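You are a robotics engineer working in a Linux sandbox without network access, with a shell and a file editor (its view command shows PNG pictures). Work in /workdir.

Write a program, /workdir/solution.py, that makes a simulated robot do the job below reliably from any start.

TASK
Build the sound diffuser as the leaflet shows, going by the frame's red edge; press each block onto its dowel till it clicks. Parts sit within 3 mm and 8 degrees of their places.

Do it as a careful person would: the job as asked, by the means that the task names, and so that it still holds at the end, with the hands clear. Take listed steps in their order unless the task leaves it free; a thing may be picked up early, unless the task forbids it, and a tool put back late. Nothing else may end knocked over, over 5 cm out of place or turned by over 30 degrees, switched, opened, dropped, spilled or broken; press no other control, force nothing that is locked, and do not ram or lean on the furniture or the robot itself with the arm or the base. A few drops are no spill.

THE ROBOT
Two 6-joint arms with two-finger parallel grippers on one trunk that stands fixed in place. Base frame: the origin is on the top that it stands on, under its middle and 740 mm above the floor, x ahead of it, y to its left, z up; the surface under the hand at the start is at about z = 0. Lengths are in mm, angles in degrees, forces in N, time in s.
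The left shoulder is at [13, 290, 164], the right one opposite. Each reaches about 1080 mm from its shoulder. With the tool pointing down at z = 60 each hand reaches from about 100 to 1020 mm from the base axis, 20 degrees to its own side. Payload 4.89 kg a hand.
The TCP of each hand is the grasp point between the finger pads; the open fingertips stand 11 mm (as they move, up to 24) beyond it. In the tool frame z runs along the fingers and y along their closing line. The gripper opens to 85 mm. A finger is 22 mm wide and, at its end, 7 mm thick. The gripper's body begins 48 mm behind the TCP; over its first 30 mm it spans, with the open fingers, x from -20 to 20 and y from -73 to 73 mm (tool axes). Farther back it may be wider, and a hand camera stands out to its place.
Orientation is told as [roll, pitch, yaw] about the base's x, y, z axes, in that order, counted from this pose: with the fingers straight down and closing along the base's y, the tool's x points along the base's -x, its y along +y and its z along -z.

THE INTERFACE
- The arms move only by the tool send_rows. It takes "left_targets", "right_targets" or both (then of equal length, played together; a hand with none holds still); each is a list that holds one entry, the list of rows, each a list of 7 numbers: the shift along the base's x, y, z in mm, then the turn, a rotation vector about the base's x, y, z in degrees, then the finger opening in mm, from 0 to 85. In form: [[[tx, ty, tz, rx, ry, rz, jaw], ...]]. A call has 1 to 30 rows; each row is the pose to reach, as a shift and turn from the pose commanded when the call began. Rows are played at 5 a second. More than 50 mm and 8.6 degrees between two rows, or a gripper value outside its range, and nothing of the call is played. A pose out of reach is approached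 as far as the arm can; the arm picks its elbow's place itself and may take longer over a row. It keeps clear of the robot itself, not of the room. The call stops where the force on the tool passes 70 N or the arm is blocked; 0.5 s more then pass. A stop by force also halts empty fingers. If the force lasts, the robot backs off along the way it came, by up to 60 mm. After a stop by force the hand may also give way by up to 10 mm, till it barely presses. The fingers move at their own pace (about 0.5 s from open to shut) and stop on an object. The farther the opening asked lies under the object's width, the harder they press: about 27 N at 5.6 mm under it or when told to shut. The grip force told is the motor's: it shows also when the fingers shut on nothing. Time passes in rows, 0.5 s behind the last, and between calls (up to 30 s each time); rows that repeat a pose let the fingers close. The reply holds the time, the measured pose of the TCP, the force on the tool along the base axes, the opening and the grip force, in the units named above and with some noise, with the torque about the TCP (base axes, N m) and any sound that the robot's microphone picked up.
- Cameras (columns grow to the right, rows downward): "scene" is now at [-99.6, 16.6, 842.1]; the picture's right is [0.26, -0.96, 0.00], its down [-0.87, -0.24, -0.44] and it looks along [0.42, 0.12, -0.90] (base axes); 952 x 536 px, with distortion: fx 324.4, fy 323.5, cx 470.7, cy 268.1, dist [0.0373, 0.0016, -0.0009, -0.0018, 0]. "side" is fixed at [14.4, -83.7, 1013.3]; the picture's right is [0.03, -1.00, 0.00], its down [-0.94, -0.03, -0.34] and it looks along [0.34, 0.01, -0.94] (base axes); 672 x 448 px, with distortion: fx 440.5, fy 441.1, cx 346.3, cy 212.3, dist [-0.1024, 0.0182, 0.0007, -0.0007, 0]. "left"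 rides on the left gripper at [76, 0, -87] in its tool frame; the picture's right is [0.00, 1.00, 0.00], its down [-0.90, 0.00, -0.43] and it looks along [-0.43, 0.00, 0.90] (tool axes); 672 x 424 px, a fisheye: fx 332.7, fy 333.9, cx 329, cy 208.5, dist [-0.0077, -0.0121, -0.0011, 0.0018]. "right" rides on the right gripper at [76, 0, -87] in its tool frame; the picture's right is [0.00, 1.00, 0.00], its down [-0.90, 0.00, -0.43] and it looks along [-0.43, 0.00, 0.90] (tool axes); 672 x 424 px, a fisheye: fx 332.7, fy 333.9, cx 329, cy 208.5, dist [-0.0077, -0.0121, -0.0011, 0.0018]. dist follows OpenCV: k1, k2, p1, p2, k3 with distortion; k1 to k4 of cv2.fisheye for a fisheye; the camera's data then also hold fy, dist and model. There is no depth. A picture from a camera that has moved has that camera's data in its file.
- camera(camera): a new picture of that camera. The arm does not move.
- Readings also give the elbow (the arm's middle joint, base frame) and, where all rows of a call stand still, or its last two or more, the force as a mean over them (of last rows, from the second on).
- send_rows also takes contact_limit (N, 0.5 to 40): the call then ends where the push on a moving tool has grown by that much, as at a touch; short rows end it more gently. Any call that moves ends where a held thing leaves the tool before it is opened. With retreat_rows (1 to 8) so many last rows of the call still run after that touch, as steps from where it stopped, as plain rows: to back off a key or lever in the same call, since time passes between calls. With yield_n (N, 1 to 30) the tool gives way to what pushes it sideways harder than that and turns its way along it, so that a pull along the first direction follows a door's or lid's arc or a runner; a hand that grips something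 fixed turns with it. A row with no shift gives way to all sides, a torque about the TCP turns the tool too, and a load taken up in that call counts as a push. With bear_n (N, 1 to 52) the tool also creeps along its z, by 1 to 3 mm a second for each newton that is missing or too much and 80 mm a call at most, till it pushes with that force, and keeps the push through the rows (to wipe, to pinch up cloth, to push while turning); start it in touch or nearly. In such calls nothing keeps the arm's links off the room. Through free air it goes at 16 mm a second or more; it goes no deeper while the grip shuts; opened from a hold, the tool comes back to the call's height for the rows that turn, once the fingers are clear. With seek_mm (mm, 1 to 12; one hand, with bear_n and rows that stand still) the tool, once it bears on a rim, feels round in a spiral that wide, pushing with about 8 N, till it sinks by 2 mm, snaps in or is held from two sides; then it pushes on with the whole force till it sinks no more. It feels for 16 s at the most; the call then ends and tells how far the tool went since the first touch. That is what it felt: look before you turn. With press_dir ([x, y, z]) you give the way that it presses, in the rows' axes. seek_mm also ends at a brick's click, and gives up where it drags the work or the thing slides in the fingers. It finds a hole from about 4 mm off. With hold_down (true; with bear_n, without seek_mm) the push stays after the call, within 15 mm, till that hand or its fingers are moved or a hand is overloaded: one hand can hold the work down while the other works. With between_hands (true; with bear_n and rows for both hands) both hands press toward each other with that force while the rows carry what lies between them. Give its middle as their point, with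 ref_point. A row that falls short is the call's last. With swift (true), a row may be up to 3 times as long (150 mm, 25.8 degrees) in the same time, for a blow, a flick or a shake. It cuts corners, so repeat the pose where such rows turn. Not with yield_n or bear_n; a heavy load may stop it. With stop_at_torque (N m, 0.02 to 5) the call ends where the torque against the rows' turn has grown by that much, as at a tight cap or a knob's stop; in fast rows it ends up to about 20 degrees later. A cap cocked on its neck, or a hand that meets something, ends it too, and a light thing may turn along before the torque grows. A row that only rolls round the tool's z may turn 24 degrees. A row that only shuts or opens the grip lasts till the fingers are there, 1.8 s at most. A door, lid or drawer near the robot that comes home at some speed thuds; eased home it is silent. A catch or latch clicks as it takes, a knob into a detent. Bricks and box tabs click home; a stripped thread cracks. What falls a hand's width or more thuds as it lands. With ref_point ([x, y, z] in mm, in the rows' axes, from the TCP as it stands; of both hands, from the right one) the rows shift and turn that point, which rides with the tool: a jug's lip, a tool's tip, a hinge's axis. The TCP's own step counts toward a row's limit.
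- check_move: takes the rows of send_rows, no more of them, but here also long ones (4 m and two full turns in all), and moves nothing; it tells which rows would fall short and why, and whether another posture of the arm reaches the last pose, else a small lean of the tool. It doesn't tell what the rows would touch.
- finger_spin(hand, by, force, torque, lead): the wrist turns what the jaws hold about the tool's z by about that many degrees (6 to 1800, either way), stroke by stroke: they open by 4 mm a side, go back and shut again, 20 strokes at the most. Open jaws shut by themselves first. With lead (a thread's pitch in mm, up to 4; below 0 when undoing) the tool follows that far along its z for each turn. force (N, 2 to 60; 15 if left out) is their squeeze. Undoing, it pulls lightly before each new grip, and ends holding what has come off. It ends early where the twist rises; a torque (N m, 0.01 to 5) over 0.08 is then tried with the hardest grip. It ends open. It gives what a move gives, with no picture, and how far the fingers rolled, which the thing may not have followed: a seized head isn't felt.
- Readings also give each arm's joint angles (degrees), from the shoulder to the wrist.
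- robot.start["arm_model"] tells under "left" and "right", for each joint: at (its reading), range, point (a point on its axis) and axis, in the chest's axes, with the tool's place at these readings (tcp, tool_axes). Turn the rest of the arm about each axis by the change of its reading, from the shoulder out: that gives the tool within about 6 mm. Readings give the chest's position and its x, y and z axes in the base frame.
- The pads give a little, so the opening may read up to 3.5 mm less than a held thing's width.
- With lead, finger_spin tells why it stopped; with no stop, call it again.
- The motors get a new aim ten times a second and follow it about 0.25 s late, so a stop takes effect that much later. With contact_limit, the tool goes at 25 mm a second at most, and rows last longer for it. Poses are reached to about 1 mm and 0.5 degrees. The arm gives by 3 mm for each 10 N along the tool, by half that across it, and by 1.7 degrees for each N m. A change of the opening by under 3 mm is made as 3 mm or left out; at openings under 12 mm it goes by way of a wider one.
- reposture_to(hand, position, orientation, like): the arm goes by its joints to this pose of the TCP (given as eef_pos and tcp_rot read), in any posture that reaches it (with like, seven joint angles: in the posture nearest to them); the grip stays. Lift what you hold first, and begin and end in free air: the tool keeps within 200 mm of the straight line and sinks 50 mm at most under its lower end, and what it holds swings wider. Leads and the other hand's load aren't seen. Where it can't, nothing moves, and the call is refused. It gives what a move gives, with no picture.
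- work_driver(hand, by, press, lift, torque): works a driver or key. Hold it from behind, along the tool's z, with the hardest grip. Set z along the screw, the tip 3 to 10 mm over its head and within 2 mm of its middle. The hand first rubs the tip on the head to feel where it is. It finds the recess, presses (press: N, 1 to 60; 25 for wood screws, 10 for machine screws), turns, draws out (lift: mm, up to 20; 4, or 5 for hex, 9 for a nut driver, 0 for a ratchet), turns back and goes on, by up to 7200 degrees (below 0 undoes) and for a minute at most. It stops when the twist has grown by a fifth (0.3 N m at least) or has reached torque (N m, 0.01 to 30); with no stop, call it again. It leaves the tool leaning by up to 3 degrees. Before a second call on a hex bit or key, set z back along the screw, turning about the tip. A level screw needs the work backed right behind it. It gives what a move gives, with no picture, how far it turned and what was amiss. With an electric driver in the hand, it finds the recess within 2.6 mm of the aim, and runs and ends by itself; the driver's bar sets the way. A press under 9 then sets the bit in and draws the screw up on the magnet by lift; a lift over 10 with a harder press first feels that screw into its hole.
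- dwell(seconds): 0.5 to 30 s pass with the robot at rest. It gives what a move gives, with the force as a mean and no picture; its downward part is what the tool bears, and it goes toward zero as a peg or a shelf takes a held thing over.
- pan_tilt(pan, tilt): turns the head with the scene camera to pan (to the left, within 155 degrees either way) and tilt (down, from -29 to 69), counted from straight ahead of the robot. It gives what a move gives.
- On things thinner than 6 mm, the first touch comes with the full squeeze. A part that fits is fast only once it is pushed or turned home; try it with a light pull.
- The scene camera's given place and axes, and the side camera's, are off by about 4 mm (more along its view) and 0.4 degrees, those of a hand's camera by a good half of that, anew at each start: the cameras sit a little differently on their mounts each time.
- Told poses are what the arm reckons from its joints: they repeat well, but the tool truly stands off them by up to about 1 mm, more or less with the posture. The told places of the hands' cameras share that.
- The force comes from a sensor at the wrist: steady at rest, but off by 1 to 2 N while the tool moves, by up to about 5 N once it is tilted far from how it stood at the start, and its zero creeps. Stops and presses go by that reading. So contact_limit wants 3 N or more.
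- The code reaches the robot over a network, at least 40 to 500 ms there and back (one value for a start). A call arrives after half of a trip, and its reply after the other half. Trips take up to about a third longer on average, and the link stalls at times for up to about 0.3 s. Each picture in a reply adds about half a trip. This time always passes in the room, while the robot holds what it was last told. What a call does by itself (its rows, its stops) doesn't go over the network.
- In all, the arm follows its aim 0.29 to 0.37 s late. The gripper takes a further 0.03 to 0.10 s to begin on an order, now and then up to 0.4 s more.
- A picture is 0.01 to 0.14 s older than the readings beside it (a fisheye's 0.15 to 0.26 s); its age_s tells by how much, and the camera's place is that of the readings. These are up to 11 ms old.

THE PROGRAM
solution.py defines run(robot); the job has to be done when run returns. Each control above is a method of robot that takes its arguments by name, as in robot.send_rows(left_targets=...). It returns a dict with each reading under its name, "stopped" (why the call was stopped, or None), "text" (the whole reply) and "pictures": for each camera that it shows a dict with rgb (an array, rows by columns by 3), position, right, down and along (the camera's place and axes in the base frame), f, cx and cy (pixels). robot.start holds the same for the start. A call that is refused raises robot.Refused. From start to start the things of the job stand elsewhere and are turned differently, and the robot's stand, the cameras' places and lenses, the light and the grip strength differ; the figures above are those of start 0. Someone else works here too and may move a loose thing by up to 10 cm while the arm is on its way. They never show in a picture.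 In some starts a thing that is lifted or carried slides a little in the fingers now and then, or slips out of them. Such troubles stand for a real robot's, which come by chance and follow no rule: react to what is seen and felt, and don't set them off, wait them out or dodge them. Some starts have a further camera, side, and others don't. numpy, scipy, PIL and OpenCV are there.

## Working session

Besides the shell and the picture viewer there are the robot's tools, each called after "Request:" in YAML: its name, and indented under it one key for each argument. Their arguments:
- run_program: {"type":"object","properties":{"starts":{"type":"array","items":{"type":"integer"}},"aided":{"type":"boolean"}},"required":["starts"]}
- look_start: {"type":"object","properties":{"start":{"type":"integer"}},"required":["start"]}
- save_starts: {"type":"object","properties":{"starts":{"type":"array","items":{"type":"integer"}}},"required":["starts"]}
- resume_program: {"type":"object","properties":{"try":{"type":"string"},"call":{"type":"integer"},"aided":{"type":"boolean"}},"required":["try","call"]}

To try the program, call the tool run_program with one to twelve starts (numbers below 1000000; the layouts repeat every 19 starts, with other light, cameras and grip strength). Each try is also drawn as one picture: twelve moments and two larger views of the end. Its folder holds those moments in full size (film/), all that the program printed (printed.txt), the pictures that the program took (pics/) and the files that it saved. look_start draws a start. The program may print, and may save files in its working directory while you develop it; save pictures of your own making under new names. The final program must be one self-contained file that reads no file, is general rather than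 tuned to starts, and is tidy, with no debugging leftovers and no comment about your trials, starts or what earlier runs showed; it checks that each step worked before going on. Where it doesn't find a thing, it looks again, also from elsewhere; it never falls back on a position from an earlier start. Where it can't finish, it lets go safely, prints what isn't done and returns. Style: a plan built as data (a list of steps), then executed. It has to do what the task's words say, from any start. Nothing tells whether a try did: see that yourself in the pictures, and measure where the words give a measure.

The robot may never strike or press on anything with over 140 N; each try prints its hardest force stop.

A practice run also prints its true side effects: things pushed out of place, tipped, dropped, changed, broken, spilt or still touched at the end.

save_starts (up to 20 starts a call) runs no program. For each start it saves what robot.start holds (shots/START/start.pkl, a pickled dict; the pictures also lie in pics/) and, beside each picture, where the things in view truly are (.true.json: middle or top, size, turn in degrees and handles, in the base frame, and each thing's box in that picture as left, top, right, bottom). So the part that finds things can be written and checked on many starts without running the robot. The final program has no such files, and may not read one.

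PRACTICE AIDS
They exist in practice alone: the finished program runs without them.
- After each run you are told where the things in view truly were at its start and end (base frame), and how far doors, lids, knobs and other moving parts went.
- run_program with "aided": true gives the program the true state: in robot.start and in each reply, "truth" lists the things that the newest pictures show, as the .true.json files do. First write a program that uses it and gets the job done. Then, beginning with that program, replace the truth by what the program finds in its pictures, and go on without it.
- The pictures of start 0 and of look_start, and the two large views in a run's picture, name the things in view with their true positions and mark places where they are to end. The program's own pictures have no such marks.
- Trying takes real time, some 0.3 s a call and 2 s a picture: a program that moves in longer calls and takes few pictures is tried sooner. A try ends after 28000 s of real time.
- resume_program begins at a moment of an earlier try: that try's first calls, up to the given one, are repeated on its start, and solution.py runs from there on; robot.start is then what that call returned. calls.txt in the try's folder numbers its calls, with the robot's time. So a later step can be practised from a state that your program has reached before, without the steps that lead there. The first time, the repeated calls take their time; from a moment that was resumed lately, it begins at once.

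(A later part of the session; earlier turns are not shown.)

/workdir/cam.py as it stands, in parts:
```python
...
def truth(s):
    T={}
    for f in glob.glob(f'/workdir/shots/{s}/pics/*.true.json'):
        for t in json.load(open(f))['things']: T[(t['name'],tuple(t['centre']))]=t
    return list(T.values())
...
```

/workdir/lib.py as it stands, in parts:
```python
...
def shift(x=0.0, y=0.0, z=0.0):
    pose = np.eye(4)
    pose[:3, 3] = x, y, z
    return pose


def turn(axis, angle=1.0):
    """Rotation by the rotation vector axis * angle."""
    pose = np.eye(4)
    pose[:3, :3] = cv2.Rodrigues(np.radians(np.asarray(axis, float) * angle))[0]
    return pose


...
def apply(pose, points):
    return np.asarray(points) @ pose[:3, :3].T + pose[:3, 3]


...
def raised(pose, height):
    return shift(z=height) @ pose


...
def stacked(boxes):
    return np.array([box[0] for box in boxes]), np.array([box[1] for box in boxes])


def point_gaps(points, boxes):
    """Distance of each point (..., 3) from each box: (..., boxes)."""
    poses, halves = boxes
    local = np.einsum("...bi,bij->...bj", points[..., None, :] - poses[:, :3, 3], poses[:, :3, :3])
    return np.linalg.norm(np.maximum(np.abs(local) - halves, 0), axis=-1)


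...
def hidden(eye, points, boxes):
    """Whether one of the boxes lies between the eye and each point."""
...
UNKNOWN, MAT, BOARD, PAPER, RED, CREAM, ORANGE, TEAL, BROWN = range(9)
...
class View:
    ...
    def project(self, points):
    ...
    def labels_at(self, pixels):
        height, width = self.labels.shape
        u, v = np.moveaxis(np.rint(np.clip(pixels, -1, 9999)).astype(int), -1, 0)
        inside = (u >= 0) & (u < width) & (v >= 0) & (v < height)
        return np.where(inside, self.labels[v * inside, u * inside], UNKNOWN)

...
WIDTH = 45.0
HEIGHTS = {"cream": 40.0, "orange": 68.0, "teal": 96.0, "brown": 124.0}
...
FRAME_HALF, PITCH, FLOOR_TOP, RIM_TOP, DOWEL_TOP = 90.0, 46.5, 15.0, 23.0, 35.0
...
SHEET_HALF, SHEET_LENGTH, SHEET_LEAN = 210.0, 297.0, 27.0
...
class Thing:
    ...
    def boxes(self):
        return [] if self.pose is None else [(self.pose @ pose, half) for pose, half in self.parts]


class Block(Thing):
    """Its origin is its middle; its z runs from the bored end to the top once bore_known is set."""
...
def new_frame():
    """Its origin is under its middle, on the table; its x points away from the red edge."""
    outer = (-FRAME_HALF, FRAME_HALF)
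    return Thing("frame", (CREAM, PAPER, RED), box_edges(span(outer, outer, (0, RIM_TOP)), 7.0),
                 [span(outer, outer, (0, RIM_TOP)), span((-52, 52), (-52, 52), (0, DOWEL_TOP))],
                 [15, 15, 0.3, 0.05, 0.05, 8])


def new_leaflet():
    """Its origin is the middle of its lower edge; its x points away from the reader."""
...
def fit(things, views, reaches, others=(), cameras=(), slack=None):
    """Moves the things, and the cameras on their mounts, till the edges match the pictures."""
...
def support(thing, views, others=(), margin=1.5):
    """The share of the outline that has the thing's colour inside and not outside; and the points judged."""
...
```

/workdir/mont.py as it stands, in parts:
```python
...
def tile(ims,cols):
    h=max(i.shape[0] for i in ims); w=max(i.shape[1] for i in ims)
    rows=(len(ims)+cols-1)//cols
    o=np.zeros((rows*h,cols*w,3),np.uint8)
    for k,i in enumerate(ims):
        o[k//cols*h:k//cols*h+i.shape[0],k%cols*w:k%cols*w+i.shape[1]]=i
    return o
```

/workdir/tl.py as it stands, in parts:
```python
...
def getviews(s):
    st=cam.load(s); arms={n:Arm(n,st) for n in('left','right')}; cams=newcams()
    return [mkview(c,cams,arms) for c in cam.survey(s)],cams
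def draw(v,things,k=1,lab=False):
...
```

```bash
cd /workdir && cat src/p3_see.py src/p4_hand.py
```

```text
# ---------------------------------------------------------------- pictures

UNKNOWN, MAT, BOARD, PAPER, RED, CREAM, ORANGE, TEAL, BROWN = range(9)


@dataclass(eq=False)
class Camera:
    """What is learnt about a camera: how it truly sits on its mount, and how it shows the mat."""
    slack: np.ndarray
    mount: np.ndarray = field(default_factory=lambda: np.eye(4))
    mat: np.ndarray = None


def colour_labels(rgb, camera):
    """Sorts the pixels by redness, blueness and brightness, each counted from the green mat's."""
    logs = np.log(cv2.GaussianBlur(rgb, (0, 0), 0.8) + 8)
    tone = np.stack([logs[..., 0] - logs[..., 1], logs[..., 2] - logs[..., 1], logs.mean(-1)], -1)
    few = tone[::3, ::3].reshape(-1, 3)
    if camera.mat is None:
        camera.mat = np.median(few[(few[:, 0] < -0.1) & (few[:, 1] < 0.03) & (few[:, 2] > 4.1)], 0)
    green = few[(np.abs(few[:, :2] - camera.mat[:2]) < 0.05).all(1) & (few[:, 2] > 4.1)]
    mat = np.median(green, 0) if len(green) > 0.04 * len(few) else camera.mat
    red, blue, light = np.moveaxis(tone - mat, -1, 0)
    rules = [(light < -1.9, UNKNOWN),
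             ((red - 0.7 * blue < -0.115) & (red < -0.02), TEAL),
             (red + 0.5 * np.abs(blue) < 0.125, MAT),
             ((red > 0.63) & (blue > -0.1), RED),
             ((red < 0.35) & (blue > 0.05) & (light < -0.15), BOARD),
             ((red < 0.35) & (blue > 0.05), PAPER),
             ((red + 0.4 * blue < 0.315) & (light < -1.25), UNKNOWN),
             ((red + 0.4 * blue < 0.315) & (red < 0.47), CREAM),
             ((red - blue > 0.92) | (light > 0.02), ORANGE)]
    return np.select(*zip(*rules), default=BROWN).astype(np.uint8)


class View:
    """A picture with its camera's geometry and a colour label for each pixel."""

    def __init__(self, picture, camera):
        self.camera = camera
        self.rgb = np.asarray(picture["rgb"], np.float32)
        self.labels = colour_labels(self.rgb, camera)
        self.told = shift(*picture["position"])
        self.told[:3, :3] = np.transpose([picture["right"], picture["down"], picture["along"]])
        self.focal = np.array([picture["f"], picture.get("fy", picture["f"])])
        self.centre = np.array([picture["cx"], picture["cy"]])
        self.dist = np.append(picture.get("dist", []), np.zeros(5))[:5]
        self.fisheye = picture.get("model") == "fisheye"

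    @property
    def pose(self):
        return self.told @ self.camera.mount

    @property
    def eye(self):
        return self.pose[:3, 3]

    def project(self, points):
        pose, k = self.pose, self.dist
        x, y, z = np.moveaxis((points - pose[:3, 3]) @ pose[:3, :3], -1, 0)
        if self.fisheye:
            radius = np.hypot(x, y) + 1e-9
            angle = np.arctan2(radius, z)
            gain = angle * np.polyval([k[3], k[2], k[1], k[0], 1], angle ** 2) / radius
            u, v, sharp = x * gain, y * gain, angle < 1.02
        else:
            x, y, sharp = x / np.maximum(z, 1), y / np.maximum(z, 1), z > 1
            square = x * x + y * y
            gain = np.polyval([k[4], k[1], k[0], 1], square)
            u = x * gain + 2 * k[2] * x * y + k[3] * (square + 2 * x * x)
            v = y * gain + 2 * k[3] * x * y + k[2] * (square + 2 * y * y)
        return np.where(sharp[..., None], np.stack([u, v], -1) * self.focal + self.centre, -9.0)

    def labels_at(self, pixels):
        height, width = self.labels.shape
        u, v = np.moveaxis(np.rint(np.clip(pixels, -1, 9999)).astype(int), -1, 0)
        inside = (u >= 0) & (u < width) & (v >= 0) & (v < height)
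        return np.where(inside, self.labels[v * inside, u * inside], UNKNOWN)

    def colours_at(self, pixels):
        grid = pixels.reshape(len(pixels), -1, 2).astype(np.float32)
        colours = cv2.remap(self.rgb, grid, None, cv2.INTER_CUBIC, borderMode=cv2.BORDER_REPLICATE)
        return colours.reshape(pixels.shape[:-1] + (3,))

    def blank(self, boxes, balls, radii):
        """Marks as unknown the pixels that show these parts of the robot."""
        height, width = self.labels.shape
        v, u = np.mgrid[1.5:height:4, 1.5:width:4]
        pixels = np.stack([u, v], -1).reshape(-1, 1, 2)
        matrix = np.array([[self.focal[0], 0, self.centre[0]], [0, self.focal[1], self.centre[1]], [0, 0, 1]])
        undistort = cv2.fisheye.undistortPoints if self.fisheye else cv2.undistortPoints
        flat = undistort(pixels, matrix, self.dist[:4] if self.fisheye else self.dist)[:, 0]
        rays = unit(np.column_stack([flat, np.ones(len(flat))])) @ self.pose[:3, :3].T
        away = balls - self.eye
        grazing = np.sqrt(np.maximum((away ** 2).sum(1) - radii ** 2, 0))
        covered = (rays @ away.T > grazing).any(1) | hidden(self.eye, self.eye + 300 * rays, boxes)
        mask = cv2.resize(covered.reshape(v.shape).astype(np.uint8), (width, height),
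                          interpolation=cv2.INTER_NEAREST)
        self.labels[mask > 0] = UNKNOWN


# ---------------------------------------------------------------- models of the things

WIDTH = 45.0
HEIGHTS = {"cream": 40.0, "orange": 68.0, "teal": 96.0, "brown": 124.0}
SHADES = {"cream": (CREAM, PAPER), "orange": (ORANGE,), "teal": (TEAL,), "brown": (BROWN,)}
FRAME_HALF, PITCH, FLOOR_TOP, RIM_TOP, DOWEL_TOP = 90.0, 46.5, 15.0, 23.0, 35.0
BOARD_TOP = 8.0
SHEET_HALF, SHEET_LENGTH, SHEET_LEAN = 210.0, 297.0, 27.0


def box_edges(box, pace):
    """Points along a box's edges, with the edge's direction and the normals of its two faces."""
    pose, half = box
    rows = []
    for axis, sides in itertools.product(range(3), itertools.product((-1, 1), repeat=2)):
        faces = np.delete(np.eye(3), axis, 0) * np.array(sides)[:, None]
        for along in np.linspace(3 - half[axis], half[axis] - 3, int(2 * half[axis] / pace)):
            point = (faces * half).sum(0) + np.eye(3)[axis] * along
            rows.append([apply(pose, point), pose[:3, axis], *(faces @ pose[:3, :3].T)])
    return np.array(rows)


class Thing:
    """A rigid thing: its pose, its edges, its colours, and the boxes that it takes up."""

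    def __init__(self, name, shades, edges, parts, slack):
        self.name, self.shades, self.edges, self.parts = name, shades, edges, parts
        self.slack = np.array(slack, float)
        self.pose = None

    def boxes(self):
        return [] if self.pose is None else [(self.pose @ pose, half) for pose, half in self.parts]


class Block(Thing):
    """Its origin is its middle; its z runs from the bored end to the top once bore_known is set."""

    def __init__(self, colour):
        self.colour, self.height = colour, HEIGHTS[colour]
        self.half = np.array([WIDTH, WIDTH, self.height]) / 2
        body = (np.eye(4), self.half)
        super().__init__(f"{colour} block", SHADES[colour], box_edges(body, 5.0), [body], [8] * 3 + [8] * 3)
        self.bore_known = False
        self.seat = None


def new_frame():
    """Its origin is under its middle, on the table; its x points away from the red edge."""
    outer = (-FRAME_HALF, FRAME_HALF)
    return Thing("frame", (CREAM, PAPER, RED), box_edges(span(outer, outer, (0, RIM_TOP)), 7.0),
                 [span(outer, outer, (0, RIM_TOP)), span((-52, 52), (-52, 52), (0, DOWEL_TOP))],
                 [15, 15, 0.3, 0.05, 0.05, 8])


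def new_leaflet():
    """Its origin is the middle of its lower edge; its x points away from the reader."""
    across, top = (-SHEET_HALF, SHEET_HALF), turn(Y, SHEET_LEAN) @ shift(z=SHEET_LENGTH)
    pose, half = span((0, 1), across, (0, SHEET_LENGTH))
    sheet = (turn(Y, SHEET_LEAN) @ pose, half)
    return Thing("leaflet", (PAPER,), box_edges(sheet, 14.0),
                 [sheet, span((top[0, 3], top[0, 3] + 62), across, (0, top[2, 3]))],
                 [20, 20, 0.3, 0.05, 0.05, 5])


# ---------------------------------------------------------------- fitting models to pictures

def visible_edges(view, thing, screens):
    """Edge points in sight, with outward directions across the view, mm per pixel and outline flags."""
    points = apply(thing.pose, thing.edges[:, 0])
    along, first, second = np.moveaxis(thing.edges[:, 1:] @ thing.pose[:3, :3].T, 1, 0)
    sight = view.eye - points
    facing = np.stack([(unit(sight) * first).sum(1), (unit(sight) * second).sum(1)])
    across = np.cross(unit(sight), along)
    keep = (facing.max(0) > 0.03) & (np.linalg.norm(across, axis=1) > 0.25)
    keep &= (facing.min(0) < 0) | (facing.min(0) > 0.15)
    keep &= view.labels_at(view.project(points)) != UNKNOWN
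    keep[keep] = ~hidden(view.eye, (points + 3 * unit(sight))[keep], screens)
    across = unit(across) * np.sign((across * (first + second)).sum(1))[:, None]
    scale = np.linalg.norm(sight, axis=1) / view.focal[0]
    return points[keep], along[keep], across[keep], scale[keep], facing.min(0)[keep] < 0


def edge_offsets(view, thing, screens, reach):
    """How many pixels the picture's edges lie off the model's: by colour for a wide reach, else by contrast."""
    points, along, across, scale, outline = visible_edges(view, thing, screens)
    if len(points) < 4:
        return None
    if reach > 3:
        ticks = np.arange(-reach - 3.0, reach + 4.0)
        labels = view.labels_at(view.project(points[:, None] + (across * scale[:, None])[:, None] * ticks[:, None]))
        own, other = np.isin(labels, thing.shades), ~np.isin(labels, thing.shades + (UNKNOWN,))
        inner = sum(own[:, k:k - 5 or None] for k in range(3))
        outer = sum(other[:, k:k - 5 or None] for k in range(3, 6))
        marks = ticks[2:-3] + 0.5
        merit = inner + outer - 1.5 * np.abs(marks) / reach
        best = merit.argmax(1)
        offsets, good = marks[best], outline & ((inner + outer)[np.arange(len(best)), best] >= 5)
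    else:
        ticks = np.arange(-reach - 1.0, reach + 1.1, 0.5)
        grid = ticks[:, None, None] * across[:, None, None] + np.array([-1.5, 0, 1.5])[:, None] * along[:, None, None]
        colours = view.colours_at(view.project(points[:, None, None] + grid * scale[:, None, None, None])).mean(2)
        slope = np.linalg.norm(colours[:, 2:] - colours[:, :-2], axis=-1)
        marks, rows = ticks[2:-2], np.arange(len(points))
        left, middle, right = slope[:, :-2], slope[:, 1:-1], slope[:, 2:]
        merit = middle * ((middle >= left) & (middle > right)) * np.exp(-0.5 * (marks / reach) ** 2)
        best = merit.argmax(1)
        left, middle, right = left[rows, best], middle[rows, best], right[rows, best]
        offsets = marks[best] + 0.25 * (right - left) / np.maximum(2 * middle - left - right, 1e-3)
        good = merit[rows, best] > 6
    return points[good], (across / scale[:, None])[good], offsets[good]


def motion_terms(points, gains, origin):
    """Pixels of edge movement for each mm and each degree that the points move about the origin."""
    return np.hstack([gains, np.radians(np.cross(points - origin, gains))])


def fit(things, views, reaches, others=(), cameras=(), slack=None):
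    """Moves the things, and the cameras on their mounts, till the edges match the pictures."""
    anchors = [thing.pose for thing in things]
    weights = np.concatenate([thing.slack if slack is None else slack for thing in things]
                             + [camera.slack for camera in cameras]) ** -2.0
    for reach in reaches:
        terms, offsets = [np.zeros((0, len(weights)))], [np.zeros(0)]
        for (index, thing), view in itertools.product(enumerate(things), views):
            screens = [other.boxes()[0] for other in {*things, *others} - {thing} if other.pose is not None]
            found = edge_offsets(view, thing, screens, reach)
            if found is None:
                continue
            points, gains, offset = found
            term = np.zeros((len(points), len(weights)))
            term[:, 6 * index:6 * index + 6] = motion_terms(points, gains, thing.pose[:3, 3])
            if view.camera in cameras:
                column = 6 * (len(things) + cameras.index(view.camera))
                term[:, column:column + 6] = -motion_terms(apply(inverse(view.pose), points),
                                                           gains @ view.pose[:3, :3], 0)
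            terms.append(term)
            offsets.append(offset)
        terms, offsets = np.vstack(terms), np.concatenate(offsets)
        back = np.concatenate([step_between(thing.pose, anchor) for thing, anchor in zip(things, anchors)]
                              + [step_between(camera.mount, np.eye(4)) for camera in cameras])
        step = np.zeros(len(weights))
        for spread in (0.8, 0.5, 0.3):
            trust = 0.3 / (1 + ((offsets - terms @ step) / (spread * reach)) ** 2)
            step = np.linalg.solve(terms.T @ (terms * trust[:, None]) + np.diag(weights),
                                   terms.T @ (offsets * trust) + weights * back)
        for thing, part in zip(things, step.reshape(-1, 6)):
            thing.pose = nudged(thing.pose, part)
        for camera, part in zip(cameras, step.reshape(-1, 6)[len(things):]):
            camera.mount = nudged(camera.mount, part)


def support(thing, views, others=(), margin=1.5):
    """The share of the outline that has the thing's colour inside and not outside; and the points judged."""
    others = [other for other in others if other is not thing and other.pose is not None]
    screens = [other.boxes()[0] for other in others]
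    alike = [other.boxes()[0] for other in others if set(other.shades) & set(thing.shades)]
    agree = judged = 0
    for view in views:
        points, _, across, scale, outline = visible_edges(view, thing, screens)
        points, across = points[outline], (across * (margin + 1.5 * scale[:, None]))[outline]
        inner, outer = (view.labels_at(view.project(points + side * across)) for side in (-1, 1))
        clear = (inner != UNKNOWN) & ~hidden(view.eye, points - across, screens)
        clear &= ~hidden(view.eye, view.eye + 3 * (points + across - view.eye), alike)
        agree += (clear & np.isin(inner, thing.shades) & ~np.isin(outer, thing.shades)).sum()
        judged += clear.sum()
    return agree / max(judged, 1), judged


# ---------------------------------------------------------------- moving a hand

def rows_from(origin, poses, opening):
    return [[*map(float, step_between(origin, pose)), float(opening)] for pose in poses]


def paced(start, path, speed):
    """Picks the poses of a dense path that make rows of at most speed mm, easing in and out."""
    path = [start] + list(path)
    steps = np.array([distance(a, b) for a, b in zip(path, path[1:])])
    along = np.concatenate([[0], np.cumsum(np.maximum(steps[:, 0] / speed, steps[:, 1] / 7.0) + 1e-6)])
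    weights = np.array([0.5] + [1.0] * max(int(np.ceil(along[-1] - 1.3)), 0) + [0.55, 0.25])
    poses = []
    for mark in np.cumsum(weights) / weights.sum() * along[-1]:
        k = min(np.searchsorted(along, mark), len(path) - 1)
        part = (mark - along[k - 1]) / (along[k] - along[k - 1])
        poses.append(nudged(path[k - 1], step_between(path[k - 1], path[k]) * part))
    return poses


class Hand:
    """One arm with its gripper and camera. aim is the pose that it was last told."""

    def __init__(self, robot, name):
        self.robot, self.name = robot, name
        self.arm = Arm(name, robot.start)
        self.reply = robot.start
        self.aim = self.pose
        self.opening = 85.0
        self.mount = np.eye(4)
        self.clicked = False

    @property
    def pose(self):
        pose = shift(*self.reply[f"{self.name}_eef_pos"])
        pose[:3, :3] = Rotation.from_euler("xyz", self.reply[f"{self.name}_tcp_rot"], degrees=True).as_matrix()
        return pose @ TOOL_DOWN

    @property
    def joints(self):
        return np.delete(self.reply[f"{self.name}_joint angles"], 2)

    @property
    def gap(self):
        return self.reply[f"{self.name}_finger_gap"]

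    @property
    def force(self):
        return np.array(self.reply[f"{self.name}_contact_force"])

    def send(self, poses, **options):
        """Plays the poses as rows. Tells whether they ran to their end."""
        while poses:
            count = 1
            while count < min(len(poses), 30) and distance(self.aim, poses[count])[1] < 150:
                count += 1
            rows = rows_from(self.aim, poses[:count], self.opening)
            self.reply = self.robot.send_rows(**{f"{self.name}_targets": [rows]}, **options)
            self.clicked |= any(word in row for row in self.reply["text"].splitlines()
                                if row.startswith("heard") for word in ("snap", "click"))
            if self.reply["stopped"]:
                self.aim = self.pose
                return False
            self.aim, poses = poses[count - 1], poses[count:]
        return True

    def follow(self, path, speed=45.0):
        """Follows a path through free air. Tells whether the hand got to its end."""
        for _ in range(3):
            if not self.send(paced(self.aim, path, speed) + [path[-1]]):
                return False
            off, askew = distance(self.pose, path[-1])
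            if off < 1.5 and askew < 1.0:
                return True
            if off > 25 or askew > 8:
                break
            self.aim, path = self.pose, path[-1:]
        self.aim = self.pose
        return False

    def straight(self, goal, speed=30.0):
        return self.follow(line(self.aim, goal), speed)

    def feel(self, goal, limit):
        """Goes slowly toward the goal. Tells whether something was touched on the way."""
        return not self.send(line(self.aim, goal, 5.0), contact_limit=limit)

    def set_jaw(self, opening):
        self.opening = opening
        self.send([self.aim] * 2)
```

```bash
cd /workdir && cat cam.py mont.py tl.py; tail -60 solution.py; nproc; free -g; python3 -c "import cv2, scipy, numpy; print(cv2.__version__, scipy.__version__, numpy.__version__)"
```

```text
import numpy as np,cv2,json,pickle,glob
def project(c,P):
    P=np.asarray(P,float); d=P-np.asarray(c['position'])
    x=d@np.asarray(c['right']);y=d@np.asarray(c['down']);z=d@np.asarray(c['along'])
    k=c['dist']
    if c['model']=='fisheye':
        r=np.hypot(x,y)+1e-9; t=np.arctan2(r,z); t2=t*t
        td=t*(1+t2*(k[0]+t2*(k[1]+t2*(k[2]+t2*k[3]))))
        u,v=x/r*td,y/r*td
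    else:
        a,b=x/z,y/z;r2=a*a+b*b;g=1+r2*(k[0]+r2*(k[1]+r2*k[4]))
        u=a*g+2*k[2]*a*b+k[3]*(r2+2*a*a); v=b*g+k[2]*(r2+2*b*b)+2*k[3]*a*b
    return np.stack([c['f']*u+c['cx'],c['fy']*v+c['cy']],-1)
def load(s): return pickle.load(open(f'/workdir/shots/{s}/start.pkl','rb'))
def truth(s):
    T={}
    for f in glob.glob(f'/workdir/shots/{s}/pics/*.true.json'):
        for t in json.load(open(f))['things']: T[(t['name'],tuple(t['centre']))]=t
    return list(T.values())
def loadpic(p):
    c=json.load(open(p[:-4]+'.json')); c['rgb']=cv2.imread(p)[:,:,::-1].copy()
    for k in('position','right','down','along','dist'): c[k]=np.array(c[k])
    return c
def warp(c,P):
    uv=project(c,P).astype(np.float32)
    return cv2.remap(c['rgb'],uv[...,0],uv[...,1],cv2.INTER_CUBIC)
def rays(c,uv):
    uv=np.asarray(uv,float); a=(uv[...,0]-c['cx'])/c['f']; b=(uv[...,1]-c['cy'])/c['fy']; k=c['dist']
    if c['model']=='fisheye':
        td=np.hypot(a,b)+1e-9; t=td.copy()
        for _ in range(8):
            t2=t*t; t=td/(1+t2*(k[0]+t2*(k[1]+t2*(k[2]+t2*k[3]))))
        x,y,z=a/td*np.sin(t),b/td*np.sin(t),np.cos(t)
    else:
        x,y=a.copy(),b.copy()
        for _ in range(12):
            r2=x*x+y*y;g=1+r2*(k[0]+r2*(k[1]+r2*k[4]))
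            x,y=(a-2*k[2]*x*y-k[3]*(r2+2*x*x))/g,(b-k[2]*(r2+2*y*y)-2*k[3]*x*y)/g
        z=np.ones_like(x)
    d=x[...,None]*c['right']+y[...,None]*c['down']+z[...,None]*c['along']
    return d/np.linalg.norm(d,axis=-1,keepdims=True)
def tri(obs):
    A=np.zeros((3,3));b=np.zeros(3)
    for c,uv in obs:
        d=rays(c,uv);M=np.eye(3)-np.outer(d,d);A+=M;b+=M@c['position']
    return np.linalg.solve(A,b)
def survey(s):
    fs=sorted(glob.glob(f'/workdir/runs/00[567]_start{s}/pics/*.png'));fs=[f for f in fs if '/000_' not in f]
    out=[]
    for f in fs:
        c=loadpic(f); c['name']=f[:-4].split('_')[-1]; c['file']=f; out.append(c)
    return out
import cv2,numpy as np,sys
def tile(ims,cols):
    h=max(i.shape[0] for i in ims); w=max(i.shape[1] for i in ims)
    rows=(len(ims)+cols-1)//cols
    o=np.zeros((rows*h,cols*w,3),np.uint8)
    for k,i in enumerate(ims):
        o[k//cols*h:k//cols*h+i.shape[0],k%cols*w:k%cols*w+i.shape[1]]=i
    return o
from lib import *
import cam
from mont import tile
np.set_printoptions(precision=2,suppress=True,linewidth=170)
PAL=np.array([[0,0,0],[90,160,90],[90,70,70],[255,255,255],[0,0,255],[150,230,250],[0,130,255],[200,200,0],[30,60,120]],np.uint8)
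def mkview(c,cams,arms,opening=85):
    v=View(c,cams[c['name']]); v.name=c['name']; v.file=c.get('file')
    boxes=[];J={n:PARKED for n in arms}
    if c['name']!='scene':
        C=shift(76,0,-87); C[:3,:3]=np.transpose([[0,1,0],[-.903,0,-.4297],[-.4297,0,.903]])
        tool=v.told@inverse(C); v.tool=tool
        boxes=[(tool@p,h) for p,h in hand_boxes(opening)[:7]]
        J[c['name']]=arms[c['name']].solve([tool])[0][0]
    B=[arms[n].balls(J[n][None])[0] for n in arms]
    v.blank(boxes,np.vstack([b[0][0] for b in B]),np.concatenate([b[1] for b in B]))
    return v
def newcams():
    return {n:Camera(np.array([2.5,2.5,4,.25,.25,.25])*(1.6 if n=='scene' else 1)) for n in('left','right','scene')}
def getviews(s):
    st=cam.load(s); arms={n:Arm(n,st) for n in('left','right')}; cams=newcams()
    return [mkview(c,cams,arms) for c in cam.survey(s)],cams
def draw(v,things,k=1,lab=False):
    im=PAL[v.labels] if lab else v.rgb[:,:,::-1].astype(np.uint8)
    im=cv2.resize(im,None,fx=k,fy=k,interpolation=cv2.INTER_CUBIC)
    for t in things:
        if t.pose is None: continue
        p=visible_edges(v,t,[o.boxes()[0] for o in things if o is not t and o.pose is not None])[0]
        for u in v.project(p): cv2.circle(im,tuple(np.rint((u+.5)*k-.5).astype(int)),1,(255,0,255),-1)
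    return im
    def send(self, poses, **options):
        """Plays the poses as rows. Tells whether they ran to their end."""
        while poses:
            count = 1
            while count < min(len(poses), 30) and distance(self.aim, poses[count])[1] < 150:
                count += 1
            rows = rows_from(self.aim, poses[:count], self.opening)
            self.reply = self.robot.send_rows(**{f"{self.name}_targets": [rows]}, **options)
            self.clicked |= any(word in row for row in self.reply["text"].splitlines()
                                if row.startswith("heard") for word in ("snap", "click"))
            if self.reply["stopped"]:
                self.aim = self.pose
                return False
            self.aim, poses = poses[count - 1], poses[count:]
        return True

    def follow(self, path, speed=45.0):
        """Follows a path through free air. Tells whether the hand got to its end."""
        for _ in range(3):
            if not self.send(paced(self.aim, path, speed) + [path[-1]]):
                return False
            off, askew = distance(self.pose, path[-1])
            if off < 1.5 and askew < 1.0:
                return True
            if off > 25 or askew > 8:
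                break
            self.aim, path = self.pose, path[-1:]
        self.aim = self.pose
        return False

    def straight(self, goal, speed=30.0):
        return self.follow(line(self.aim, goal), speed)

    def feel(self, goal, limit):
        """Goes slowly toward the goal. Tells whether something was touched on the way."""
        return not self.send(line(self.aim, goal, 5.0), contact_limit=limit)

    def set_jaw(self, opening):
        self.opening = opening
        self.send([self.aim] * 2)


def swing(h,q):
    q0=h.arm.solve([h.aim])[0][0]
    n=int(np.abs(q-q0).max()/3)+2
    ok=h.follow(list(h.arm.poses(np.linspace(q0,q,n)[1:])))
    if not ok: print('FAIL',h.name,q,h.reply['stopped'],h.joints)
def run(robot):
    H={n:Hand(robot,n) for n in('left','right')}
    for h in H.values():
        h.straight(shift(-60,0,max(0,400-h.aim[2,3]))@h.aim if 0 else raised(h.aim,max(5,400-h.aim[2,3])))
    swing(H['right'],PARKED)
    for n,y,s in(('left',285,-1),('right',-185,1)):
        h=H[n]
        for x,yy,z,yaw in((400,y,340,0),(300,y,300,-90*s),(290,y,330,0),(300,y,300,90*s),(300,50,250,90*s),(300,50,300,0),(300,50,250,-90*s)):
            q,ok=h.arm.solve([shift(x,yy,z)@turn(Z,yaw)@TOOL_DOWN])
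            assert ok[0]
            swing(h,q[0]); robot.camera(camera=n)
        swing(h,PARKED)
    robot.pan_tilt(pan=0,tilt=62); robot.camera(camera='scene')
2
               total        used        free      shared  buff/cache   available
Mem:               3           0           3           0           0           3
Swap:              0           0           0
4.12.0 1.16.1 2.3.5
```

```bash
cd /workdir && cat > t3.py <<'E'
from tl import *
import sys
s=int(sys.argv[1])
views,cams=getviews(s)
cv2.imwrite('v/a.png',cv2.resize(tile([v.rgb[:,:,::-1].astype(np.uint8)[:424,:672] if v.name!='scene' else cv2.resize(v.rgb[:,:,::-1].astype(np.uint8),(672,378)) for v in views],4),None,fx=.75,fy=.75,interpolation=cv2.INTER_AREA))
for t in cam.truth(s): print({k:v for k,v in t.items() if k not in('box',)})
E
python3 t3.py 3 | cut -c1-330
```

```text
{'name': 'diffuser frame', 'centre': [246.0, 46.0, 18.0], 'size': [180.0, 180.0, 35.0], 'yaw': 72.0, 'tilt': 0, 'foot_top_z': [0.0, 35.0]}
{'name': 'cream diffuser block', 'centre': [219.0, 212.0, 28.0], 'size': [45.0, 45.0, 40.0], 'yaw': -54.0, 'tilt': 0, 'foot_top_z': [8.0, 48.0]}
{'name': 'cream diffuser block', 'centre': [397.0, -160.0, 28.0], 'size': [45.0, 45.0, 40.0], 'yaw': -10.0, 'tilt': 0, 'foot_top_z': [8.0, 48.0]}
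{'name': 'orange diffuser block', 'centre': [195.0, 319.0, 29.0], 'size': [45.0, 45.0, 68.0], 'yaw': 180.0, 'tilt': 85, 'foot_top_z': [0.0, 58.0]}
{'name': 'orange diffuser block', 'centre': [207.0, -224.0, 31.0], 'size': [45.0, 45.0, 68.0], 'yaw': 170.0, 'tilt': 90, 'foot_top_z': [8.0, 53.0]}
{'name': 'teal diffuser block', 'centre': [335.0, 212.0, 56.0], 'size': [45.0, 45.0, 96.0], 'yaw': -86.0, 'tilt': 0, 'foot_top_z': [8.0, 104.0]}
{'name': 'teal diffuser block', 'centre': [328.0, -134.0, 56.0], 'size': [45.0, 45.0, 96.0], 'yaw': -78.0, 'tilt': 0, 'foot_top_z': [8.0, 104.0]}
{'name': 'brown diffuser block', 'centre': [315.0, 324.0, 31.0], 'size': [45.0, 45.0, 124.0], 'yaw': 136.0, 'tilt': 90, 'foot_top_z': [8.0, 53.0]}
{'name': 'brown diffuser block', 'centre': [365.0, -262.0, 30.0], 'size': [45.0, 45.0, 124.0], 'yaw': -86.0, 'tilt': 94, 'foot_top_z': [0.0, 59.0]}
{'name': 'diffuser leaflet', 'centre': [580.0, 22.0, 133.0], 'size': [420.0, 193.0, 265.0], 'yaw': -88.0, 'tilt': 0, 'foot_top_z': [0.0, 265.0]}
{'name': 'second block board', 'centre': [327.0, -178.0, 4.0], 'size': [160.0, 250.0, 8.0], 'yaw': -85.0, 'tilt': 0, 'foot_top_z': [0.0, 8.0]}
```

View /workdir/v/a.png

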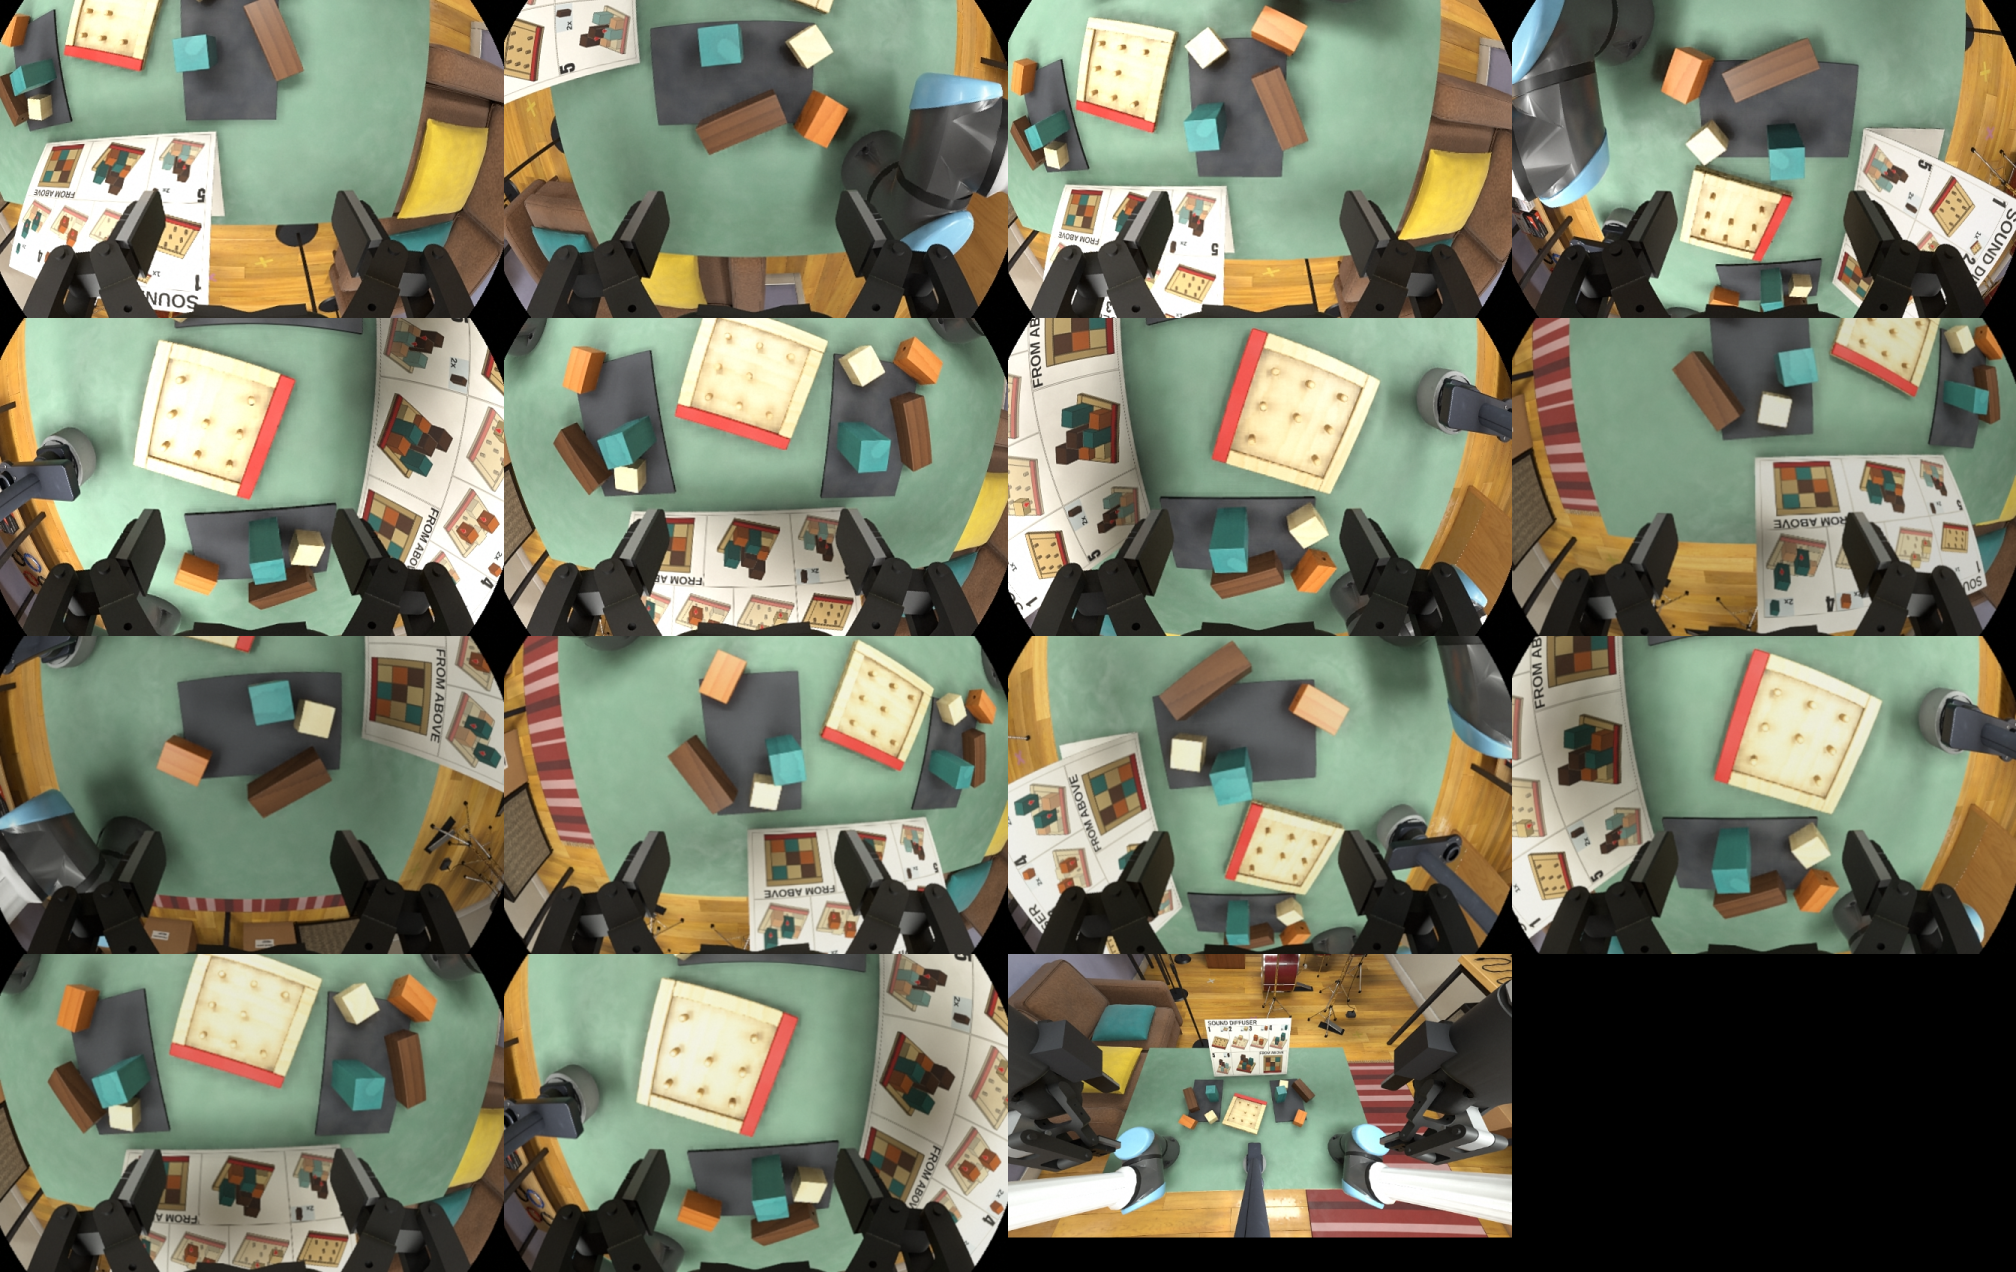

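```bash
cd /workdir && cat > src/p5_find.py <<'E'

# ---------------------------------------------------------------- finding the things

CELL = 7.0
GROUND = np.stack(np.meshgrid(np.arange(0, 760, CELL), np.arange(-560, 620, CELL), [0.0], indexing="ij"), -1)[:, :, 0]
LEVELS = np.arange(CELL, 180, CELL)


def votes_at(points, views, screens=()):
    """For each label, the number of pictures that show it at each point: (labels, points)."""
    votes = np.zeros((BROWN + 1, len(points)), np.float32)
    for view in views:
        labels = view.labels_at(view.project(points))
        votes[labels * ~hidden(view.eye, points, screens), np.arange(len(points))] += 1
    votes[UNKNOWN] = 0
    return votes


def likeness(votes, shades):
    """Near 1 where all pictures show these shades; below 0 where they see past to the table."""
    return (votes[list(shades)].sum(0) - 2 * (votes[MAT] + votes[BOARD])) / (votes.sum(0) + 1)


def ground_votes(views, height=0.0):
    return votes_at((GROUND + height * Z).reshape(-1, 3), views).reshape(-1, *GROUND.shape[:2])


def best_place(layers, yaws):
    """Slides and turns a pattern over the table; each layer is (map, x range, y range). Gives merit and pose."""
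    reach = int(max(np.hypot(np.abs(xs).max(), np.abs(ys).max()) for _, xs, ys in layers) / CELL) + 1
    ticks = np.arange(-reach, reach + 1) * CELL
    offsets = np.stack(np.meshgrid(ticks, ticks, [0.0], indexing="ij"), -1)[:, :, 0]
    best = (-np.inf, None)
    for yaw in yaws:
        local, merit = apply(turn(Z, -yaw), offsets), 0
        for chart, *ranges in layers:
            inside = [np.clip(0.5 + np.minimum(local[..., k] - low, high - local[..., k]) / CELL, 0, 1)
                      for k, (low, high) in enumerate(ranges)]
            kernel = inside[0] * inside[1]
            merit = merit + cv2.filter2D(chart, -1, kernel / kernel.sum(), borderType=cv2.BORDER_CONSTANT)
        cell = np.unravel_index(merit.argmax(), merit.shape)
        if merit[cell] > best[0]:
            best = (merit[cell], shift(*GROUND[cell]) @ turn(Z, yaw))
    return best


def table_area(views):
    """The cells of GROUND that lie within the mat's outline."""
    votes = ground_votes(views)
    bare = cv2.morphologyEx((votes[MAT] > 0.6 * votes.sum(0)).astype(np.uint8), cv2.MORPH_OPEN, np.ones((3, 3)))
    _, parts, stats, _ = cv2.connectedComponentsWithStats(bare)
    large = np.isin(parts, 1 + np.nonzero(stats[1:, cv2.CC_STAT_AREA] > 400)[0])
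    area = np.zeros_like(bare)
    if large.any():
        cv2.fillConvexPoly(area, cv2.convexHull(cv2.findNonZero(large.astype(np.uint8))), 1)
    return area > 0


def find_frame(frame, views, others):
    votes = ground_votes(views, RIM_TOP - 4)
    red, wood = likeness(votes, (RED,)), likeness(votes, (CREAM, ORANGE, TEAL, BROWN))
    layers = [(red, (-90, -71), (-90, 90)), (wood, (-71, 90), (-90, 90)),
              (likeness(votes, (CREAM,)), (71, 90), (-90, 90))]
    merit, frame.pose = best_place(layers, np.arange(0, 360, 4))
    fit([frame], views, (14, 8, 5, 3, 2, 2), others)
    return merit


def find_leaflet(leaflet, views, others):
    votes = ground_votes(views)
    solid = likeness(votes, (PAPER, CREAM, ORANGE, TEAL, BROWN, RED))
    across = (-SHEET_HALF, SHEET_HALF)
    layers = [(likeness(votes, (PAPER,)), (0, 120), across), (solid, (0, 20), across),
              (-solid / 2, (-20, 0), across)]
    merit, leaflet.pose = best_place(layers, np.arange(-30, 31, 2))
    fit([leaflet], views, (20, 12, 8, 5, 3, 2), others)
    return merit


class Hull:
    """The space over the table that no picture sees through, and what the pictures show at it."""

    def __init__(self, views, area):
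        cells = np.argwhere(np.repeat(area[..., None], len(LEVELS), 2))
        points = GROUND[cells[:, 0], cells[:, 1]] + np.outer(LEVELS[cells[:, 2]], Z)
        through = np.zeros(len(points))
        for view in views:
            left = through < 3
            through[left] += np.isin(view.labels_at(view.project(points[left])), (MAT, BOARD))
        self.cells, self.points = cells[through < 3], points[through < 3]
        self.votes = votes_at(self.points, views)

    def likeness(self, shades, known):
        """How like these shades each voxel is, leaving out the space that known boxes take up."""
        values = np.full(GROUND.shape[:2] + LEVELS.shape, -1.0, np.float32)
        free = point_gaps(self.points, stacked(known)).min(1) > 2
        values[tuple(self.cells[free].T)] = np.maximum(likeness(self.votes, shades)[free], -1)
        return values


def resting_guesses(block, values):
    """The likeliest standing pose and lying pose of the block on the table or on a board."""
    guesses = []
    for length, height, tip in ((WIDTH, block.height, 0), (block.height, WIDTH, 90)):
        chart = values[..., LEVELS < height + 2].mean(-1)
        layers = [(chart, (-length / 2, length / 2), (-WIDTH / 2, WIDTH / 2))]
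        merit, pose = best_place(layers, np.arange(0, 90 + tip, 7.5))
        guesses.append((merit, raised(pose, height / 2 + 6) @ turn(Y, tip)))
    return guesses


def find_block(block, hull, views, others):
    values = hull.likeness(block.shades[:1], [box for other in others for box in other.boxes()])
    trials = []
    for merit, block.pose in resting_guesses(block, values):
        if merit > 0.1:
            fit([block], views, (10, 6, 4, 3, 2, 2), others)
            trials.append((support(block, views, others), merit, block.pose))
    trials.sort(key=lambda trial: -trial[0][0])
    block.pose = trials[0][2] if trials else None
    return [(round(t[0][0], 2), int(t[0][1]), round(float(t[1]), 2)) for t in trials]
E
cat src/p0*.py src/p1*.py src/p2*.py src/p3*.py src/p5*.py > lib.py
cat > t4.py <<'E'
from tl import *
import sys,time
for s in map(int,sys.argv[1:]):
    views,cams=getviews(s); T=cam.truth(s)
    t0=time.time()
    fr=new_frame(); lf=new_leaflet()
    m=find_frame(fr,views,[]); t=[t for t in T if 'frame' in t['name']][0]
    yaw=np.degrees(np.arctan2(fr.pose[1,0],fr.pose[0,0]))
    print(s,'frame',round(m,2),fr.pose[:3,3]-t['centre']+[0,0,18],round((yaw-t['yaw']-90+180)%360-180,1),support(fr,views),round(time.time()-t0,1))
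    m=find_leaflet(lf,views,[fr]); t=[t for t in T if 'leaflet' in t['name']][0]
    yaw=np.degrees(np.arctan2(lf.pose[1,0],lf.pose[0,0]))
    print(s,'leaf',round(m,2),apply(lf.pose,[96.5,0,133])-t['centre'],round((yaw-t['yaw']-90+180)%360-180,1),support(lf,views),round(time.time()-t0,1))
    area=table_area(views); hull=Hull(views,area); print(len(hull.points),round(time.time()-t0,1))
    things=[fr,lf]
    for c in list(HEIGHTS)*2:
        b=Block(c); r=find_block(b,hull,views,things)
        if b.pose is None: print(c,'none'); continue
        things.append(b)
        t=min([t for t in T if t['name'].startswith(c)],key=lambda t:np.linalg.norm(b.pose[:3,3]-t['centre']))
        print('  ',c,r,b.pose[:3,3]-t['centre'],round(np.degrees(np.arccos(abs(b.pose[2,2]))),1),t['tilt'],round(time.time()-t0,1))
    cv2.imwrite('v/a.png',tile([draw(views[k],things) for k in (1,3,4,5,8,10)],3))
E
python3 t4.py 3
```

```text
3 frame 2.16 [-0.89 -0.38 -0.21] -0.4 (np.float64(0.77), np.int64(1200)) 0.6
3 leaf 1.79 [ 3.56 -1.16  0.01] -0.0 (np.float64(0.6396103896103896), np.int64(616)) 1.0
184774 2.2
   cream [(np.float64(0.77), 519, 0.71), (np.float64(0.74), 530, 0.74)] [-0.74  1.73 -2.62] 1.2 0 2.6
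   orange [(np.float64(0.72), 513, 0.81), (np.float64(0.52), 478, 0.78)] [-1.47  3.54 -3.28] 84.3 85 3.1
   teal [(np.float64(0.8), 709, 0.81), (np.float64(0.0), 0, 0.15)] [ 0.69  0.91 -1.64] 0.6 0 3.7
   brown [(np.float64(0.71), 852, 0.76), (np.float64(0.0), 0, 0.2)] [ 0.62 -2.94 -3.05] 86.4 94 4.4
   cream [(np.float64(0.76), 553, 0.64), (np.float64(0.64), 549, 0.65)] [ 0.88 -0.78 -0.58] 0.9 0 5.0
   orange [(np.float64(0.68), 480, 0.73), (np.float64(0.36), 476, 0.71)] [-0.53 -0.84 -0.05] 88.8 90 5.7
   teal [(np.float64(0.83), 692, 0.79), (np.float64(0.0), 0, 0.15)] [ 0.76 -1.43 -1.26] 0.6 0 6.6
   brown [(np.float64(0.77), 743, 0.73), (np.float64(0.0), 0, 0.2)] [-0.5   3.26 -3.48] 89.7 90 7.5
```

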